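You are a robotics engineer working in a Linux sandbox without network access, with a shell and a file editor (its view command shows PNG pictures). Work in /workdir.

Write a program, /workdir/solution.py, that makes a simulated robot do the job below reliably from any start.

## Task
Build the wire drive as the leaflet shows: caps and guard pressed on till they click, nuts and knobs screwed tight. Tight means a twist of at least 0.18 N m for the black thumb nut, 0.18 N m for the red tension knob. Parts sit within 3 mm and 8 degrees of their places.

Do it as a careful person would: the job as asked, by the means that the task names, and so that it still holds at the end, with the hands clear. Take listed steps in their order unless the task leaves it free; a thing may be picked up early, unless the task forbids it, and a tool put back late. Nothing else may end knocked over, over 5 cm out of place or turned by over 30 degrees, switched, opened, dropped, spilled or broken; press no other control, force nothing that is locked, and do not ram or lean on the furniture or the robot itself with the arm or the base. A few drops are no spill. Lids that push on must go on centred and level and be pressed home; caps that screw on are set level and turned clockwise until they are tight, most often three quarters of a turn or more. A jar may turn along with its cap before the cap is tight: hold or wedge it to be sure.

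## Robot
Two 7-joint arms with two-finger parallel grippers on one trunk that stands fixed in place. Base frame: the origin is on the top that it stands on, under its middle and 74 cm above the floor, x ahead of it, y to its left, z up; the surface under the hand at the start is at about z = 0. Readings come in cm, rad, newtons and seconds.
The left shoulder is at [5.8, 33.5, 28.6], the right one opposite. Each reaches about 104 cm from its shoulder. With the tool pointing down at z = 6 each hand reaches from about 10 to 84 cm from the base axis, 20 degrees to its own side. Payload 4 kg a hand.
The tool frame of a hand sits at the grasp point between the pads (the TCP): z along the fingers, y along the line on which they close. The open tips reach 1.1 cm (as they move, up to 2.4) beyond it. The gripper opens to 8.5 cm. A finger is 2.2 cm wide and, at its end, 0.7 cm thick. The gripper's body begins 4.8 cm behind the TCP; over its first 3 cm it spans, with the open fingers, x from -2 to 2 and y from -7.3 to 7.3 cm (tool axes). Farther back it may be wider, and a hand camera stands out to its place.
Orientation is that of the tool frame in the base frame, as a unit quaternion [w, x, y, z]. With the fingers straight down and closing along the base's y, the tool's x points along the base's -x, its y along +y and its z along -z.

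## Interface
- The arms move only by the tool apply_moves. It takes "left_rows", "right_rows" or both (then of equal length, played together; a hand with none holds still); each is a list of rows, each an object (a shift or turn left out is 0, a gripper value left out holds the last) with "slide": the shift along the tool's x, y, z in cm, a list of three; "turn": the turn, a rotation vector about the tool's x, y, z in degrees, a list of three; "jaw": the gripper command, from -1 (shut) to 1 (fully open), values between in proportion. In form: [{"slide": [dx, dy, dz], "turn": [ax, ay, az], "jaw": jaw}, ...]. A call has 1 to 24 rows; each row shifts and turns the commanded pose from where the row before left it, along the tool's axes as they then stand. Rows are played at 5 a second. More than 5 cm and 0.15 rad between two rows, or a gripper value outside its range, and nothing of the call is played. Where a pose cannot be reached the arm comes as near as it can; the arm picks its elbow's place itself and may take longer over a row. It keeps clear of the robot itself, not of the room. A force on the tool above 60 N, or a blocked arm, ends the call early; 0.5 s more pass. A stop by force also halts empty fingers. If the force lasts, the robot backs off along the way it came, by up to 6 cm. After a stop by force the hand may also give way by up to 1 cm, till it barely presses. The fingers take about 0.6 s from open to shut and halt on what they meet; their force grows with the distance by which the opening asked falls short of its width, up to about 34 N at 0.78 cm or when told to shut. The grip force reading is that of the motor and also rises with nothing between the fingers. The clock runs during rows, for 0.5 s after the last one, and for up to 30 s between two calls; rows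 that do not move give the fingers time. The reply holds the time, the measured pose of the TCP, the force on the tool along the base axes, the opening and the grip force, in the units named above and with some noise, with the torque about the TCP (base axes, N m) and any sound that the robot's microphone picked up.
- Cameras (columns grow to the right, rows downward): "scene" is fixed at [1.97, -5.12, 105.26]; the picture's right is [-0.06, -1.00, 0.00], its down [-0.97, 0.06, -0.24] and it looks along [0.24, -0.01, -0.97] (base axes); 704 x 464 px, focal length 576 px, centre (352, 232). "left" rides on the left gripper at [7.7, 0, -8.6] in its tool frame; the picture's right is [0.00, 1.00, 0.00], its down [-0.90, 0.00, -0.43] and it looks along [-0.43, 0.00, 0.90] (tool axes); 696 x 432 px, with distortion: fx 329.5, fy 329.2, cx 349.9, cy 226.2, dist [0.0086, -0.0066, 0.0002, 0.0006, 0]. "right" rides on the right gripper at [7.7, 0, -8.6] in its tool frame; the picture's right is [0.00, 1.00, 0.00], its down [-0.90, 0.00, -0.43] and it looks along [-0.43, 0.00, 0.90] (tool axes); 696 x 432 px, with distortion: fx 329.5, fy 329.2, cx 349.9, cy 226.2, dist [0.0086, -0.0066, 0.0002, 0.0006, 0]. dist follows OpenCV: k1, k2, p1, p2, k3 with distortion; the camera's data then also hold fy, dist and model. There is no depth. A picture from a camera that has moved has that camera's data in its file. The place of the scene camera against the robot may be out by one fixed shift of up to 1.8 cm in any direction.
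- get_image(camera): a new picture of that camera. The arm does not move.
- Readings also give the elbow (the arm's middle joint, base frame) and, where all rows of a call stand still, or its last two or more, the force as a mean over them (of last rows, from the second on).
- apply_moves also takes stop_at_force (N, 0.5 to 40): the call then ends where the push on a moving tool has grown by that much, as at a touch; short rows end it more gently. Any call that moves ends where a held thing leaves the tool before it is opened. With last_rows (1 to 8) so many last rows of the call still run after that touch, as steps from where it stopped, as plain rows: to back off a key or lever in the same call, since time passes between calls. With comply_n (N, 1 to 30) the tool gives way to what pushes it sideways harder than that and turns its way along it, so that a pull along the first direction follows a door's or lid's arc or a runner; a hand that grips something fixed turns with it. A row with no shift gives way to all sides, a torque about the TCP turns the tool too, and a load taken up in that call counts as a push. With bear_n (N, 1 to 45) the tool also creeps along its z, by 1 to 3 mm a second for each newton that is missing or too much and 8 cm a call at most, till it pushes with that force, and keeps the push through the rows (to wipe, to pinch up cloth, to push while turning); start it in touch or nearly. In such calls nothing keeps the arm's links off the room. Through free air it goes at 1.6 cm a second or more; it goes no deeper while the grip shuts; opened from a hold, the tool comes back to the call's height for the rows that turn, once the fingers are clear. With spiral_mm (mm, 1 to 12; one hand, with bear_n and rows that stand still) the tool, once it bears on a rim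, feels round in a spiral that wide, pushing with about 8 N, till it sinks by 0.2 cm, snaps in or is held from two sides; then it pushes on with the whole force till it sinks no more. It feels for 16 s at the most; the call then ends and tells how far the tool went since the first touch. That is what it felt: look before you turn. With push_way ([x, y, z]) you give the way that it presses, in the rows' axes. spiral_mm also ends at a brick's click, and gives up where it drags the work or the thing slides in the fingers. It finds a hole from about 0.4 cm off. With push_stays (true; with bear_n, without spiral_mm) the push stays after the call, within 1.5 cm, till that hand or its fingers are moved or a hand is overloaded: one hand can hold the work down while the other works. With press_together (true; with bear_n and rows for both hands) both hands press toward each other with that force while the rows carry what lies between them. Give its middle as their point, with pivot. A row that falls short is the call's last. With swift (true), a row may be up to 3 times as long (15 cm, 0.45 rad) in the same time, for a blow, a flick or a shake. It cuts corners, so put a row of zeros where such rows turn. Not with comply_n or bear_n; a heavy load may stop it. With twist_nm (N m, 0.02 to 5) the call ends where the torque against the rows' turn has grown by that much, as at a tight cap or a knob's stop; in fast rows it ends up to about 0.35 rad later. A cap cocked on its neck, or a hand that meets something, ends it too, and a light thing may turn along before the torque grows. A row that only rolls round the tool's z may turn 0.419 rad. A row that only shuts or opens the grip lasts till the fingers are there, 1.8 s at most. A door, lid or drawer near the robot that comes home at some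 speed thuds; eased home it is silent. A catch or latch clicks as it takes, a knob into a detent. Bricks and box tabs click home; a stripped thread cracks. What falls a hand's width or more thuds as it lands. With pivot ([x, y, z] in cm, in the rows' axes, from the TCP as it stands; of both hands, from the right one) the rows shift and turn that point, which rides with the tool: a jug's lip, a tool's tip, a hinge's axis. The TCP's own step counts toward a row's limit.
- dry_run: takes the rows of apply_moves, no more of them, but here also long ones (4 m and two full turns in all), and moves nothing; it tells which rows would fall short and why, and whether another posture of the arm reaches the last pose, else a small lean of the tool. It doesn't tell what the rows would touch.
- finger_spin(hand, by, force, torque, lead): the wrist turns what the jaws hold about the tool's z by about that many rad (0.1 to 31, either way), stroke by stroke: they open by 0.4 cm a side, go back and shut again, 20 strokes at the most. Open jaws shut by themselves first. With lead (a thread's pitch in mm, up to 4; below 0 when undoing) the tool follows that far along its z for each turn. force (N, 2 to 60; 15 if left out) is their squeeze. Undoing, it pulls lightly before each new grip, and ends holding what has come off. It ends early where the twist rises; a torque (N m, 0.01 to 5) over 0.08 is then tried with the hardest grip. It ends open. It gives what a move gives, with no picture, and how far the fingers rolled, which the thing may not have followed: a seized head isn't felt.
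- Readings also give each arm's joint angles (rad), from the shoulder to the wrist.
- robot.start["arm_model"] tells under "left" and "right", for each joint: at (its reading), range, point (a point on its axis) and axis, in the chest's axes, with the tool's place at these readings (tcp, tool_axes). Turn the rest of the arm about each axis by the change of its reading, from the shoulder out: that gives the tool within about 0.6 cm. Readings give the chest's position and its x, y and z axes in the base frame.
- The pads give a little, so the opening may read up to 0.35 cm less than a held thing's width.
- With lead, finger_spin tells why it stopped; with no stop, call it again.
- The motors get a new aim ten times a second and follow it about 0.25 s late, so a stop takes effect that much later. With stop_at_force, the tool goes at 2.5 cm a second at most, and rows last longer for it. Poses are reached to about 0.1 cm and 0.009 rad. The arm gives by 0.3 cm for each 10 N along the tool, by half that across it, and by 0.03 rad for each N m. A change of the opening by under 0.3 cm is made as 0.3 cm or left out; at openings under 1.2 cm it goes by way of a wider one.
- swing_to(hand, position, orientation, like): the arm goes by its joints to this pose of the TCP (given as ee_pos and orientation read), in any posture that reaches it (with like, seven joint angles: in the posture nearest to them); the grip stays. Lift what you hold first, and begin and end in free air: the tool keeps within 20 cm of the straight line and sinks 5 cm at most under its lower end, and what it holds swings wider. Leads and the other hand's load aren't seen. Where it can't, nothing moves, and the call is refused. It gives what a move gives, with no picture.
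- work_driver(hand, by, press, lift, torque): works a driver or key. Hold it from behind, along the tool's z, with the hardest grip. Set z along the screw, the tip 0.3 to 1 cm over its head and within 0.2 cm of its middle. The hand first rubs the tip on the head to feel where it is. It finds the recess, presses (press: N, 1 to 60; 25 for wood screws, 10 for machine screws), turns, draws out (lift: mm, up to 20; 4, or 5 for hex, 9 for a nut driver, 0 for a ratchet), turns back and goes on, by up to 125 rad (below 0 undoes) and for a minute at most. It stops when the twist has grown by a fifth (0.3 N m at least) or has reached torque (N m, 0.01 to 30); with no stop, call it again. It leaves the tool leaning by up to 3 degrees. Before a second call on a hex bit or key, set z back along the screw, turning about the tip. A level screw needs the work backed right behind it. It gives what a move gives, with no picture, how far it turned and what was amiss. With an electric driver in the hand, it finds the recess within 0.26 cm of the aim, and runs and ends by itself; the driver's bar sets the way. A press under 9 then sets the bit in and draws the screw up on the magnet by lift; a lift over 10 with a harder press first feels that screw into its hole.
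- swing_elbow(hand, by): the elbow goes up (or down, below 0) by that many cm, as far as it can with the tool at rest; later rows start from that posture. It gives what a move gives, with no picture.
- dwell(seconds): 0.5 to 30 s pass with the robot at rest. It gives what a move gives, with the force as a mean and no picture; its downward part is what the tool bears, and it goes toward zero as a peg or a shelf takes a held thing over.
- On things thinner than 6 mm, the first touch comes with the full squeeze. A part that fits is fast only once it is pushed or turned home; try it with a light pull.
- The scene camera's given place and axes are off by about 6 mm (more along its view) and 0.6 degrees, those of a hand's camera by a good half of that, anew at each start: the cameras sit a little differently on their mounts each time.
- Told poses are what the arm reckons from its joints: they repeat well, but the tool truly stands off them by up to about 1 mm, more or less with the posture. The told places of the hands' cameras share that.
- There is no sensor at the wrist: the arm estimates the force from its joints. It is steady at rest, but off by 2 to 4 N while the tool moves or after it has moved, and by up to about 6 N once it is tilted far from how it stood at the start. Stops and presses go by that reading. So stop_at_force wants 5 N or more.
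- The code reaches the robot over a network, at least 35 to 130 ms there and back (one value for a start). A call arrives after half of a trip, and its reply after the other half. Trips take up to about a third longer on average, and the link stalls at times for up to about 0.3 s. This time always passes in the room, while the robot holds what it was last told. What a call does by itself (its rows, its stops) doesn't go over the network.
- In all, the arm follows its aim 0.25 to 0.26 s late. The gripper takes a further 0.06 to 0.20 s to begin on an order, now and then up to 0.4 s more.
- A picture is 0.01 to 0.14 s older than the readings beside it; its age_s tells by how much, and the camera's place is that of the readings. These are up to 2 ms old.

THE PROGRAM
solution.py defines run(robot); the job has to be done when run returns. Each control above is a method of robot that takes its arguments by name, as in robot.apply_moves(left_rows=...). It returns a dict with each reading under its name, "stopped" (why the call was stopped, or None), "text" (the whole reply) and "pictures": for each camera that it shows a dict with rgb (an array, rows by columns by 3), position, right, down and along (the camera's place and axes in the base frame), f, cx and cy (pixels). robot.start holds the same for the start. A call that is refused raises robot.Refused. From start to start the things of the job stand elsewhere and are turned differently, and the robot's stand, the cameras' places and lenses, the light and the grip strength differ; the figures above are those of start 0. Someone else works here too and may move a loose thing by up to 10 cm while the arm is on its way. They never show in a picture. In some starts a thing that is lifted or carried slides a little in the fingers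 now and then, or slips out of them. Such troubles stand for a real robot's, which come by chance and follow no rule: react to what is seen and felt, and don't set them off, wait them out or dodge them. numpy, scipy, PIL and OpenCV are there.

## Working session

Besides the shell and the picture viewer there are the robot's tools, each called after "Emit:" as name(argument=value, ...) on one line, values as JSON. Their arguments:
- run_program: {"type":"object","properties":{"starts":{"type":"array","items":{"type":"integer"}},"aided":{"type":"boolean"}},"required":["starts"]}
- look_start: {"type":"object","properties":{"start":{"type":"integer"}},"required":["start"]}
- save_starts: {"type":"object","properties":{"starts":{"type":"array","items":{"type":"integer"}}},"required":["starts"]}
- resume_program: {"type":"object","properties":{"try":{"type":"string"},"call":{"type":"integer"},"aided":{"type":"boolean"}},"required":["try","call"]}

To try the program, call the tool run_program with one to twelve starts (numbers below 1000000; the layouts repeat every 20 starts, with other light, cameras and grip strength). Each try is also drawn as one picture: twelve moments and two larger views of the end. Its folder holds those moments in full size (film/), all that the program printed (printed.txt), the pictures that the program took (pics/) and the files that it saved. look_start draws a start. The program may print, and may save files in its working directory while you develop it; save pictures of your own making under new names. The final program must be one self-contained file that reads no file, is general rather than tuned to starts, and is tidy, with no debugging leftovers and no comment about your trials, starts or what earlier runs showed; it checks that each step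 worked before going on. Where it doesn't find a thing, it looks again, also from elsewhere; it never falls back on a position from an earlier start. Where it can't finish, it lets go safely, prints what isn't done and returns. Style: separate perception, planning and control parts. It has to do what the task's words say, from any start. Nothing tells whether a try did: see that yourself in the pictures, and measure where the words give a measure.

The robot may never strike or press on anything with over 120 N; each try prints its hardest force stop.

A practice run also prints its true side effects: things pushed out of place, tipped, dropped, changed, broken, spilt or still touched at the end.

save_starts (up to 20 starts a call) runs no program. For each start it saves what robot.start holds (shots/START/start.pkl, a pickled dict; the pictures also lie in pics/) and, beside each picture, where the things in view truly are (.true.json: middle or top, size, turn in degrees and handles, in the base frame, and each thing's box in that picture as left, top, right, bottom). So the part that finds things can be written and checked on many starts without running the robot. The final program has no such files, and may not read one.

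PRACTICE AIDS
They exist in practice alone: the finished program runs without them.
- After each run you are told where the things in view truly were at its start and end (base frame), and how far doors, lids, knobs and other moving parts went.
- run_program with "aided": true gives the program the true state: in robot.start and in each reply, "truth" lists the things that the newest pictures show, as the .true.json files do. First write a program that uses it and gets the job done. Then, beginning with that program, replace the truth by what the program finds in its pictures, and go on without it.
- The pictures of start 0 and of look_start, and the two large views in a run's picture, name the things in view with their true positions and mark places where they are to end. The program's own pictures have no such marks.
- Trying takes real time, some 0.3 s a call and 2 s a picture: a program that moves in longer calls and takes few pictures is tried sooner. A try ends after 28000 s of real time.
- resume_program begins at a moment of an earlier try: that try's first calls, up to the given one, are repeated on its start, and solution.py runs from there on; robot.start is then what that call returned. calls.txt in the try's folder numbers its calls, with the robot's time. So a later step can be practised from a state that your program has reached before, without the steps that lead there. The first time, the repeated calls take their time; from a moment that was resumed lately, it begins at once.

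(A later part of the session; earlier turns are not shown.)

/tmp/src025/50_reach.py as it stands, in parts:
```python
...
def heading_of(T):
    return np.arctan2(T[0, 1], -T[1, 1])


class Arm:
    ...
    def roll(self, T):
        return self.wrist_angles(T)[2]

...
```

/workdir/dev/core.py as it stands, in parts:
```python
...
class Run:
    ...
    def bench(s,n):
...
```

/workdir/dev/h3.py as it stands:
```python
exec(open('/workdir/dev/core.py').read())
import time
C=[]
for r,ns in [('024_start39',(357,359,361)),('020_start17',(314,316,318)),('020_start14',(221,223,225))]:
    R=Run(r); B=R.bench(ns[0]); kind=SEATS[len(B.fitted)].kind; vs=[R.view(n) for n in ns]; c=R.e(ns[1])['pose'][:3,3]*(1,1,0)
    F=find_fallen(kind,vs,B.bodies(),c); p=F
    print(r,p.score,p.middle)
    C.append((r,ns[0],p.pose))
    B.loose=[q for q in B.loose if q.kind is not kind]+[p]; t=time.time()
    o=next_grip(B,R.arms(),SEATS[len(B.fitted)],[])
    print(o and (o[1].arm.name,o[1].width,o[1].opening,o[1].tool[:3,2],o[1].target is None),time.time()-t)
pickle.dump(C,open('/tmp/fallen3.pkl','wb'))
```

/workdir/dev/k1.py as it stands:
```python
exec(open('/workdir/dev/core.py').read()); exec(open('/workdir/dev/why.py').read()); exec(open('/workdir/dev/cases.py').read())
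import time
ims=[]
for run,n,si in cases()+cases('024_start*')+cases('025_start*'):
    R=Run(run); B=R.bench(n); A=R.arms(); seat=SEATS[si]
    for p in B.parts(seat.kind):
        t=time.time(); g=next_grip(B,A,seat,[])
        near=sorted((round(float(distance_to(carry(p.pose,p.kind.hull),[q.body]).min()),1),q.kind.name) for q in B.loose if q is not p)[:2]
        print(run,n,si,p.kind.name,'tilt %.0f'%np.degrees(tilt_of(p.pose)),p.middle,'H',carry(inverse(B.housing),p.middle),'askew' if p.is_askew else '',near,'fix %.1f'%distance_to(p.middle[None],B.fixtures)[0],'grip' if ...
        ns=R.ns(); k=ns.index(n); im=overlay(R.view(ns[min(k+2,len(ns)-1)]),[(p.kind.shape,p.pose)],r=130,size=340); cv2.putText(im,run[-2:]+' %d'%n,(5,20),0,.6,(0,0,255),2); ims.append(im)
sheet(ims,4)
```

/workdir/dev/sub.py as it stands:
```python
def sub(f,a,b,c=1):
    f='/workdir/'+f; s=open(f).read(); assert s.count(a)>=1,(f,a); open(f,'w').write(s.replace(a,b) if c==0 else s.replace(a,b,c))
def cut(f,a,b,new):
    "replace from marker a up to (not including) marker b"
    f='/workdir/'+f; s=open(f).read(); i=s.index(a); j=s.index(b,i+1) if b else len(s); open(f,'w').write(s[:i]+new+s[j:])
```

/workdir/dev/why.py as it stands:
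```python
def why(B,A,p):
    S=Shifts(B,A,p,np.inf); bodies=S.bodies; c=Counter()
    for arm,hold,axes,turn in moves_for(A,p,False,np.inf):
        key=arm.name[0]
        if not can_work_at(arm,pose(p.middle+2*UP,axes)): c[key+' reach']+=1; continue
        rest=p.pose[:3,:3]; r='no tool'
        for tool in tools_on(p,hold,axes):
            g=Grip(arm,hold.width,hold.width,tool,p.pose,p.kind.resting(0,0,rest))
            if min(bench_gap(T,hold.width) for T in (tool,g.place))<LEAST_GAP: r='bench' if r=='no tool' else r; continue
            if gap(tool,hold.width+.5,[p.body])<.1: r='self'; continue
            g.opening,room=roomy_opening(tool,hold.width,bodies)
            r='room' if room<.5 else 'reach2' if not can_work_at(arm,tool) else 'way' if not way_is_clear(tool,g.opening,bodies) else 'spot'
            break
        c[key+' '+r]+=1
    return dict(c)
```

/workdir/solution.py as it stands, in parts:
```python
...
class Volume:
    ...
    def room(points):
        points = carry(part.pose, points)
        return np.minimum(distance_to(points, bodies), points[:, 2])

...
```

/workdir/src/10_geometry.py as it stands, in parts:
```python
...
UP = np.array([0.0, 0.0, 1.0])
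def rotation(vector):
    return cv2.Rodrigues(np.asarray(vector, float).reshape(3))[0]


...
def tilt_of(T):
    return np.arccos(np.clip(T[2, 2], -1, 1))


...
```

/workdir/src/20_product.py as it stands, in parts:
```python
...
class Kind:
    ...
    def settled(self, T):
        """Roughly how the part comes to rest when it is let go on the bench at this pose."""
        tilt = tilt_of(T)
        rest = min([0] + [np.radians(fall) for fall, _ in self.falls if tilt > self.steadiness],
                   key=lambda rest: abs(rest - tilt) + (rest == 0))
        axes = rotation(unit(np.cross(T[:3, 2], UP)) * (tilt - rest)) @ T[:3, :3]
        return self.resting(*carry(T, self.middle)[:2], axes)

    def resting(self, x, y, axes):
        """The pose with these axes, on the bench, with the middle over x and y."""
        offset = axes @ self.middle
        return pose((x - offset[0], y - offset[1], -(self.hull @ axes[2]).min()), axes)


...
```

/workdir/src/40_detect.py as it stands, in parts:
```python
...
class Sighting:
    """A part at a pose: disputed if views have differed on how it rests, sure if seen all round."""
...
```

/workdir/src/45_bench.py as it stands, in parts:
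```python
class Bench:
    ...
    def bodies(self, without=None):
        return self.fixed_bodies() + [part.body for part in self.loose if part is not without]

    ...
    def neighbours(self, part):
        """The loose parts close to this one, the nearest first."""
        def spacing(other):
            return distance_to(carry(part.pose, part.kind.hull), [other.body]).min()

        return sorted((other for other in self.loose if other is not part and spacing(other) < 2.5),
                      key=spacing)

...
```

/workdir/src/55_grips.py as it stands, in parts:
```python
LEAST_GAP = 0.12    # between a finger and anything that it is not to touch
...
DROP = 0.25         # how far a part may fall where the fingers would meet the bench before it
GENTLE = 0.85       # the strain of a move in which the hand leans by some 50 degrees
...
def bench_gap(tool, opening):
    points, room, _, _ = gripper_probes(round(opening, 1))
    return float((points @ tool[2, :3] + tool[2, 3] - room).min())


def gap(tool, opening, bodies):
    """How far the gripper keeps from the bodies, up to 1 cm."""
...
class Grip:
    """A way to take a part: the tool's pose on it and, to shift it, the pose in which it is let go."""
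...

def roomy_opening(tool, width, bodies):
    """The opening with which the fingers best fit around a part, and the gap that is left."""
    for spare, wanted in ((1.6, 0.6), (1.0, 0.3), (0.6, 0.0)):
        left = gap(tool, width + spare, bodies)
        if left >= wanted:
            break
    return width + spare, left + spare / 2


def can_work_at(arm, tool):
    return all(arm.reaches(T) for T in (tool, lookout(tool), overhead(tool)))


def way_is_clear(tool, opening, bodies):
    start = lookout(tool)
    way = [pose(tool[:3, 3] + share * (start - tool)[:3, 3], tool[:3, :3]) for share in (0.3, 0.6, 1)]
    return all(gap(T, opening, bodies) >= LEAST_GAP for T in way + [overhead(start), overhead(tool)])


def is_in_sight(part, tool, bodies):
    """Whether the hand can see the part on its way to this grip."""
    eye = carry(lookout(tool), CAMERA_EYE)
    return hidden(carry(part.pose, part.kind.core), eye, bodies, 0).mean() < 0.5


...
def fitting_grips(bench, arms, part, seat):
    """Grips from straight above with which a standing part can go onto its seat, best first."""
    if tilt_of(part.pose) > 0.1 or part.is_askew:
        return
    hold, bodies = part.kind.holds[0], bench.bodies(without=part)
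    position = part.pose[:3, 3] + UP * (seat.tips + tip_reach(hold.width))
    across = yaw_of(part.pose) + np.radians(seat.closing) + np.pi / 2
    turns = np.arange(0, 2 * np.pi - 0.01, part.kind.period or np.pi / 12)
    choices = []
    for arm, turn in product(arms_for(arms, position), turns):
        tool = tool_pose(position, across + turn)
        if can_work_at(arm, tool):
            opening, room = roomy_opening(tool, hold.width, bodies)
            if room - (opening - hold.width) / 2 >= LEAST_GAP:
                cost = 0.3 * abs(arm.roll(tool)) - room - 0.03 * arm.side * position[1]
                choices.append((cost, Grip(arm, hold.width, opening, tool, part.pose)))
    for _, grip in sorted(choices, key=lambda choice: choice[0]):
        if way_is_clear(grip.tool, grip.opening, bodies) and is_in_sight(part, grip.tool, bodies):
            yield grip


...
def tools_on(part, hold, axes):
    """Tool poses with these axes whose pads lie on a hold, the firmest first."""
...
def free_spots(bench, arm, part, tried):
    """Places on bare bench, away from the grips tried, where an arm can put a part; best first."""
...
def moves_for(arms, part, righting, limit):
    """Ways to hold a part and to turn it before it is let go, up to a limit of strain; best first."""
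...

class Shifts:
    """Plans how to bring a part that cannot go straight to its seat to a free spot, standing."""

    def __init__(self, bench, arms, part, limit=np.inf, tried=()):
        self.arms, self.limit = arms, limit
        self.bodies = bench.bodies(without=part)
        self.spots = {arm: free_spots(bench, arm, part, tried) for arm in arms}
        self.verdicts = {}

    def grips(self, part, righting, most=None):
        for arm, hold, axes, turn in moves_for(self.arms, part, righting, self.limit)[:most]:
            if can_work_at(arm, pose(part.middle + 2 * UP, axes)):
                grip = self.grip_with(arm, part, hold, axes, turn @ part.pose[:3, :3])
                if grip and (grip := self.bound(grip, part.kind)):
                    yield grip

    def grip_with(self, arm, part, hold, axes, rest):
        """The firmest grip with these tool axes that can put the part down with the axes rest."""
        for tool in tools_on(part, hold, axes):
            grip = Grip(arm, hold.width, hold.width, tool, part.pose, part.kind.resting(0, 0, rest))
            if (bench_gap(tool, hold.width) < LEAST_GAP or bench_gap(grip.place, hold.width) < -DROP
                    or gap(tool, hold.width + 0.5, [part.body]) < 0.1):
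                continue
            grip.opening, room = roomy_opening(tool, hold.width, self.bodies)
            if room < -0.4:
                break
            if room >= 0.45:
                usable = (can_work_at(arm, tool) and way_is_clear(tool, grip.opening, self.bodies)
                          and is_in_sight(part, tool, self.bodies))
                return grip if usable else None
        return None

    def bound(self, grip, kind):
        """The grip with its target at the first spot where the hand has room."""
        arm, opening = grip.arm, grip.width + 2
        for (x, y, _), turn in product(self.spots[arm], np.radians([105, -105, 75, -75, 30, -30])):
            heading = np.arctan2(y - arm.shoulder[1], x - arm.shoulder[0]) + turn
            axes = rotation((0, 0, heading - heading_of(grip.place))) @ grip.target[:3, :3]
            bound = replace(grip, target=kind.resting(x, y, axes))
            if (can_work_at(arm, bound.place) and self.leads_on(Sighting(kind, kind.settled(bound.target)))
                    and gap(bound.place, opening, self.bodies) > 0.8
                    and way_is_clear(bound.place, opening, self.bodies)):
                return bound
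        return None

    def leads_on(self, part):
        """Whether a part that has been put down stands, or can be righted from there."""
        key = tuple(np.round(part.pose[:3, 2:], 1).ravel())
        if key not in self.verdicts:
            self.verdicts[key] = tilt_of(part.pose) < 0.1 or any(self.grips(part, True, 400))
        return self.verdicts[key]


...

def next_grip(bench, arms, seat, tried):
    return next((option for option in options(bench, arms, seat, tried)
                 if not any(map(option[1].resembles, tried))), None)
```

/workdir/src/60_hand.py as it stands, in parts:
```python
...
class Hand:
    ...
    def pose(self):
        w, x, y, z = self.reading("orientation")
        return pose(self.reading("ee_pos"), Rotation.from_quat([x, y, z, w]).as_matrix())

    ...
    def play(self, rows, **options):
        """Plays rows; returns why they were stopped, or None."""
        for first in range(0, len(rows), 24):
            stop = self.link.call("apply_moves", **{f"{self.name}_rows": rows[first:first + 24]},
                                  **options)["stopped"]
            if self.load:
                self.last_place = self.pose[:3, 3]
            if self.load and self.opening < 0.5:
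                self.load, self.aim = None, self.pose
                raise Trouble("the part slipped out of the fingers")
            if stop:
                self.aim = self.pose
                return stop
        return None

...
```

View /workdir/view/a.png

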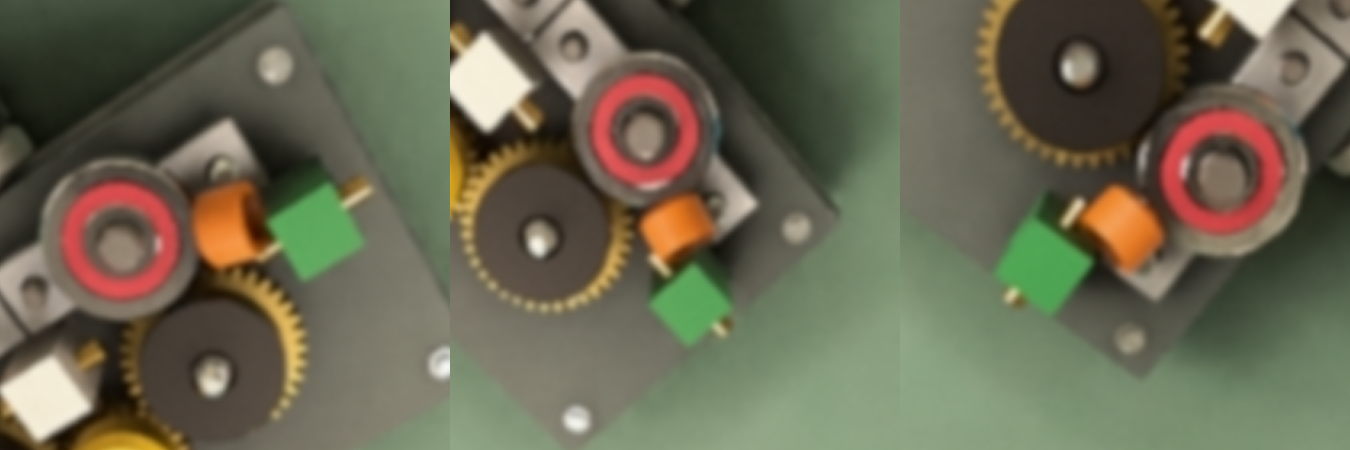

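```bash
cd /workdir; export OMP_NUM_THREADS=1 OPENBLAS_NUM_THREADS=1; cat > /tmp/e.py <<'E'
exec(open('/workdir/dev/sub.py').read())
f='src/55_grips.py'
cut(f,'def roomy_opening','def can_work_at','''def roomy_opening(tool, width, bodies):
    """The opening with which the fingers best fit around a part, and the gap that is left."""
    narrow = gap(tool, width + 0.6, bodies)
    for spare, wanted in ((1.6, 0.6), (1.0, 0.3)) if narrow > 0.25 else ():
        if (left := gap(tool, width + spare, bodies)) >= wanted:
            return width + spare, left
    return width + 0.6, narrow


''')
sub(f,'''            opening, room = roomy_opening(tool, hold.width, bodies)
            if room - (opening - hold.width) / 2 >= LEAST_GAP:
                cost = 0.3 * abs(arm.roll(tool)) - room - 0.03 * arm.side * position[1]
''','''            opening, left = roomy_opening(tool, hold.width, bodies)
            if left >= LEAST_GAP:
                cost = 0.3 * abs(arm.roll(tool)) - left - opening / 2 - 0.03 * arm.side * position[1]
''')
cut(f,'class Shifts:','def next_grip','''class Shifts:
    """Plans how to bring a part that cannot go straight to its seat to a free spot, standing."""

    def __init__(self, bench, arms, part, tried=()):
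        self.arms = arms
        self.bodies = bench.bodies(without=part)
        self.spots = {arm: free_spots(bench, arm, part, tried) for arm in arms}
        self.fits, self.verdicts = {}, {}

    def grips(self, part, righting, limit=np.inf, least=LEAST_GAP, most=None):
        """Grips up to a limit of strain that leave at least this gap, of the most likely moves."""
        if righting and tilt_of(part.pose) < 0.1:
            return
        for arm, hold, axes, turn in moves_for(self.arms, part, righting, limit)[:most]:
            if can_work_at(arm, pose(part.middle + 2 * UP, axes)):
                grip = self.grip_with(arm, part, hold, axes, turn @ part.pose[:3, :3], least)
                if grip and (grip := self.bound(grip, part.kind, limit)):
                    yield grip

    def fit(self, tool, width, part):
        """As roomy_opening, but None if the fingers would meet the bench or the part itself."""
        key = tool.tobytes(), width
        if key not in self.fits:
            free = bench_gap(tool, width) >= LEAST_GAP and gap(tool, width + 0.5, [part.body]) >= 0.1
            self.fits[key] = roomy_opening(tool, width, self.bodies) if free else None
        return self.fits[key]

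    def grip_with(self, arm, part, hold, axes, rest, least):
        """The firmest grip with these tool axes that can put the part down with the axes rest."""
        target = part.kind.resting(0, 0, rest)
        for tool in tools_on(part, hold, axes):
            grip = Grip(arm, hold.width, hold.width, tool, part.pose, target)
            if bench_gap(grip.place, hold.width) > -DROP and (fit := self.fit(tool, hold.width, part)):
                grip.opening, left = fit
                if left >= least:
                    usable = (can_work_at(arm, tool) and way_is_clear(tool, grip.opening, self.bodies)
                              and is_in_sight(part, tool, self.bodies))
                    return grip if usable else None
                if left < -0.7:
                    break
        return None

    def bound(self, grip, kind, limit=np.inf):
        """The grip with its target at the first spot where the hand has room."""
        arm, opening = grip.arm, grip.width + 2
        for (x, y, _), turn in product(self.spots[arm], np.radians([105, -105, 75, -75, 30, -30])):
            heading = np.arctan2(y - arm.shoulder[1], x - arm.shoulder[0]) + turn
            axes = rotation((0, 0, heading - heading_of(grip.place))) @ grip.target[:3, :3]
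            bound = replace(grip, target=kind.resting(x, y, axes))
            if (can_work_at(arm, bound.place)
                    and self.leads_on(Sighting(kind, kind.settled(bound.target)), limit)
                    and gap(bound.place, opening, self.bodies) > 0.8
                    and way_is_clear(bound.place, opening, self.bodies)):
                return bound
        return None

    def leads_on(self, part, limit):
        """Whether a part that has been put down stands, or can be righted from there."""
        key = limit, *np.round(part.pose[:3, 2:], 1).ravel()
        if key not in self.verdicts:
            self.verdicts[key] = tilt_of(part.pose) < 0.1 or any(self.grips(part, True, limit, most=400))
        return self.verdicts[key]


def options(bench, arms, seat, tried):
    """Parts to take, each with a grip on it; best first.

    A part that lies askew goes before its twin, as it may be in the way. If a
    part is hemmed in, its neighbours are moved aside, or else the fingers feel
    their way into a tight gap.
    """
    def shifts(part, *terms):
        if part not in planners:
            planners[part] = Shifts(bench, arms, part, tried)
        return ((part, grip) for grip in planners[part].grips(part, *terms))

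    planners = {}
    parts = [part for part in bench.parts(seat.kind) if part.is_askew] or bench.parts(seat.kind)
    for part in parts:
        yield from ((part, grip) for grip in fitting_grips(bench, arms, part, seat))
    for limit, righting, part in product((GENTLE, np.inf), (True, False), parts):
        yield from shifts(part, righting, limit)
    for neighbour in (neighbour for part in parts for neighbour in bench.neighbours(part)):
        yield from shifts(neighbour, False)
    for least, part in product((0, -0.12, -0.25), parts):
        yield from shifts(part, False, np.inf, least)


def spare_place(bench, arms, kind, grip):
    """Where a part in the fingers can be put down as it lay: at a free spot, or else where it was."""
    shifts = Shifts(bench, arms, Sighting(kind, grip.part))
    bound = shifts.bound(replace(grip, target=kind.resting(0, 0, grip.part[:3, :3])), kind)
    return bound.target if bound else grip.part


''')
E
python3 /tmp/e.py; sed -i 's/Shifts(B,A,p,np.inf)/Shifts(B,A,p)/; s/room<.5/room<.12/' dev/why.py;  python3 dev/h3.py | cut -c1-160; timeout 400 python3 dev/k1.py | cut -c1-200 | grep -v "pressure arm tilt 115"
```

```text
024_start39 0.7917734953026732 [33.837 -1.787  6.57 ]
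('right', 1.7, 2.3, array([ 0.02 ,  0.085, -0.996]), False) 13.367700099945068
020_start17 0.8365540840317551 [ 30.978 -20.961   8.314]
('right', 2.5, 4.1, array([ 0.076,  0.043, -0.996]), False) 0.06561088562011719
020_start14 0.7363347093241418 [26.348 -7.458  1.819]
('right', 1.15, 2.75, array([ 0.042,  0.077, -0.996]), False) 0.2709352970123291
027_start48 512 14 axle cap tilt 169 [48.012 -4.095  0.666] H [ 3.103 16.419 -3.771] askew [(16.4, 'black thumb nut'), (17.2, 'red tension knob')] fix 3.6 grip 15s
027_start49 317 12 gear guard tilt 90 [ 39.937 -27.989   1.499] H [17.068  8.289 -2.881]  [(3.9, 'axle cap'), (7.0, 'red tension knob')] fix 10.5 grip 0s
027_start49 466 14 axle cap tilt 180 [ 40.253 -28.232   0.6  ] H [17.315  8.6   -3.778]  [(7.5, 'red tension knob'), (9.5, 'red tension knob')] fix 10.1 grip 7s
     {'r reach': 269, 'r self': 7, 'r bench': 14, 'r room': 4}
027_start50 395 9 grooved feed roll tilt 0 [42.584 -2.274  0.575] H [-3.68  10.966 -3.803]  [(16.0, 'gear guard'), (22.8, 'axle cap')] fix 12.0 grip 0s
027_start53 183 11 pressure roll tilt 0 [ 42.638 -19.744   0.56 ] H [ 3.609 11.123 -3.883]  [(17.7, 'red tension knob'), (18.0, 'black thumb nut')] fix 9.2 grip 0s
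     {'r reach': 274, 'r self': 5, 'r bench': 11, 'r room': 4}
027_start58 522 14 axle cap tilt 179 [ 39.325 -16.109   4.925] H [0.12  7.652 0.471] askew [(22.8, 'red tension knob'), (33.7, 'black thumb nut')] fix 15.6 grip 30s
027_start59 66 1 white wire guide tilt 90 [37.759 17.889  0.8  ] H [-13.837   6.168  -3.577]  [(0.1, 'grooved feed roll'), (6.4, 'large gear')] fix 16.8 grip 0s
025_start43 32 0 blue wire guide tilt 0 [16.829 34.75   2.   ] H [-40.769 -14.784  -2.404]  [(6.1, 'white wire guide'), (10.9, 'grooved feed roll')] fix 6.3 grip 0s
```

```bash
cd /workdir; grep -h "stopped" runs/02[457]_start*/trace.txt | sed 's/.*stopped/stopped/; s/row [0-9]*/row/; s/(left hand)\|(right hand)//; s/[0-9.]\+/N/g' | sort | uniq -c | sort -rn | cut -c1-220 | head -20; grep -B3 -A14 "left the tool" runs/027_start52/trace.txt | cut -c1-170 | grep -v picture | head -30; cat dev/t_drop.py
```

```text
    799 stopped in row : FORCE
    100 stopped: the twist at the wrist rose to the torque asked for
     77 stopped in row : it sank and bears again, or is held from two sides
     34 stopped in row : the held thing left the tool
      1 stopped in row : the held thing left the tool; the commanded pose is now the measured one)
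      1 stopped in row : the force on the tool passed its limit at N N (the readings are from after the stop); the commanded pose is now the measured one)
      1 stopped in row : the force on the tool passed its limit at N N (the readings are from after the stop)
 #118 245s apply l 18 {'stop_at_force': 8} [ 9.91 22.18  2.58] h-90 w6.01 F [1.6, -0.7, -1.3] J-0.1,0.5,-0.2 
 #119 247s apply l 1  [ 9.91 22.18  2.59] h-90 w4.32 F [1.4, -0.7, -1.1] J-0.1,0.5,-0.2 
- put_down
 #120 251s apply l 24  [28.19 32.86  8.07] h11 w0.76 F [-1.1, -1.0, 1.0] J0.3,1.0,0.1 stopped in row 18 (left hand): the held thing left the tool
!! large gear: the left hand was stopped (stopped in row 18 (left hand): the held thing left the tool; the commanded pose is now the measured one)
- recover
- put_down
 #121 255s apply l 17  [47.76 44.32  7.57] h120 w0.00 F [-1.0, 0.0, 2.4] J0.5,1.0,-0.6 
!! large gear: the part slipped out of the fingers
- recover
 #122 256s apply l 3  [46.17 47.19 15.84] h120 w0.00 F [-0.8, -1.8, 0.5] J0.6,1.2,-0.7 
 #123 260s apply l 8  [47.89 42.36 21.93] h95 w8.51 F [-0.8, -2.0, -1.2] J0.7,1.1,-1.1 
 #125 263s apply l 13  [45.8  43.84 26.06] h15 w8.51 F [1.0, 0.5, -0.2] J0.4,1.2,0.1 
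 #127 267s apply l 13  [46.93 46.12 22.03] h-65 w8.51 F [-0.3, -1.5, 0.6] J0.2,1.1,1.5 
  revise gone: [] new: ['large gear [25.25 31.71  0.56] 0.80'] missing []
  grip ('large gear [25.25 31.71  0.56] 0.80', 'left', 'shift', 'open 6.0', 'lean -15')
--
 #189 389s apply l 14 {'stop_at_force': 8} [40.88 25.94  2.8 ] h-10 w5.31 F [1.2, -0.7, 0.6] J0.2,0.4,0.3 
 #190 391s apply l 1  [40.89 25.94  2.82] h-10 w3.70 F [1.2, -0.8, 0.3] J0.2,0.4,0.3 
- insert
 #191 392s apply l 11  [40.12 25.24 11.82] h-13 w0.00 F [0.7, -1.7, -0.3] J0.3,0.7,0.2 stopped in row 5 (left hand): the held thing left the tool
!! grooved feed roll: the part slipped out of the fingers
- recover
 #192 393s apply l 2  [40.07 25.22 18.33] h-13 w0.00 F [-1.0, -0.4, 0.9] J0.4,0.9,0.1 
 #193 397s apply l 13  [39.33 23.36 21.95] h67 w8.51 F [-0.1, -0.4, -0.2] J0.6,1.0,-1.3 
 #195 400s apply l 13  [38.17 25.75 25.99] h-13 w8.51 F [0.2, -0.7, -2.1] J0.4,1.1,0.1 
 #197 404s apply l 13  [40.21 27.21 22.09] h-93 w8.51 F [1.4, -1.9, 0.4] J0.3,1.0,1.5 
  revise gone: [] new: ['grooved feed roll [40.88 25.97  0.57] 0.86'] missing []
  grip ('grooved feed roll [40.88 25.97  0.57] 0.86', 'left', 'direct', 'open 5.3', 'lean 0')
 #199 409s apply l 14  [40.89 25.97  9.35] h-10 w5.31 F [-0.2, 0.5, 1.1] J0.5,0.6,0.4 

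# ---- dev: practise the recovery by letting parts go over the housing
_rng=[None]; _done=set()
_ins=Builder.insert
def _dropping(self,seat):
    if _rng[0] is None:
        _rng[0]=np.random.default_rng(int(1e3*abs(self.link.robot.start['left_ee_pos'][0])+77)); _rng.append(_rng[0].integers(0,16)); note('drops from',_rng[1])
    rng=_rng[0]; k=SEATS.index(seat); hand=self.hand; B=self.bench
    if k<_rng[1] or k in _done: return _ins(self,seat)
    _done.add(k)
    goal=seat.pose_on(B.housing,HOVER)@turn_on_seat(seat,B.housing,hand.arm,hand.load)@inverse(hand.load.pose)
    way=transit(B,hand.arm,hand.aim,goal,hand.opening,hand.load)
    poses=hand.route(way); over=[i for i,T in enumerate(poses[:-1]) if (np.abs(carry(inverse(B.housing),T[:3,3])[:2])<(11,7)).all()]
    i=rng.choice(over or [len(poses)-2]); w=hand.opening
    hand.play(hand.rows_through(poses[:max(i-3,1)]))
    a=hand.rows_through(poses[max(i-3,1):max(i-1,1)]); b=hand.rows_through(poses[max(i-1,1):i+1]) or [{}]; b[0]['jaw']=jaw_for(w+1.2)
    hand.load=None; hand.play(a+b); hand.last_place=hand.pose[:3,3]
    note('DROP',seat.kind.name,carry(inverse(B.housing),hand.pose[:3,3]))
    raise Trouble('let go for practice')
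Builder.insert=_dropping
def _ri(r,s,B,*a):
    k=SEATS[len(B.fitted)].kind if len(B.fitted)<19 else None; tr=_TR[0] or []
    if k and B.housing is not None and k in B.missing(*a[1:]): note('  truth',[(carry(inverse(B.housing),t['centre']).round(1).tolist(),t.get('tilt')) for t in tr if t['name']==k.name and 'centre' in t])
_wrap(Bench,'revise',_ri)
```

```bash
cd /workdir; cat > /tmp/e.py <<'E'
exec(open('/workdir/dev/sub.py').read())
sub('src/60_hand.py','if self.load and self.opening < 0.5:','if self.load and (self.opening < 0.5 or "left the tool" in (stop or "")):')
E
python3 /tmp/e.py; grep -l "passed its limit" runs/02[457]_start*/trace.txt; grep -h -B5 -A3 "passed its limit" runs/02[457]_start*/trace.txt | cut -c1-170 | head -12; python3 dev/lint.py | tail -3; dev/mk.sh dev/t_log.py dev/t_drop.py; mkdir -p /tmp/src031; cp src/* /tmp/src031
```

```text
runs/024_start36/trace.txt
 #717 1805s apply l 8  [43.98 46.07 33.98] h0 w3.74 F [-0.4, 0.9, -1.8] 
 #718 picture left
 #719 picture right
  revise gone: [] new: ['red tension knob*79 [ 69.46 -43.59   1.1 ] 0.45'] missing []
  grip ('red tension knob*79 [ 69.46 -43.59   1.1 ] 0.45', 'right', 'shift', 'open 4.1', 'lean 5')
 #720 1808s apply r 10  [ 67.17 -43.31  12.81] h-13 w4.11 F [-2.0, 0.2, 0.1] stopped in row 10 (right hand): the force on the tool passed its limit at 60 N (the readings 
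!! red tension knob: the right hand was stopped (stopped in row 10 (right hand): the force on the tool passed its limit at 60 N (the readings are from after the stop); th
- recover
 #721 1809s apply r 2  [ 66.05 -43.16  20.16] h-13 w4.11 F [-2.2, 1.6, -1.1] 
  grip ('red tension knob*79 [ 69.46 -43.59   1.1 ] 0.45', 'right', 'shift', 'open 4.1', 'lean 25')
unused []
self attrs unknown set()
long lines 36
```

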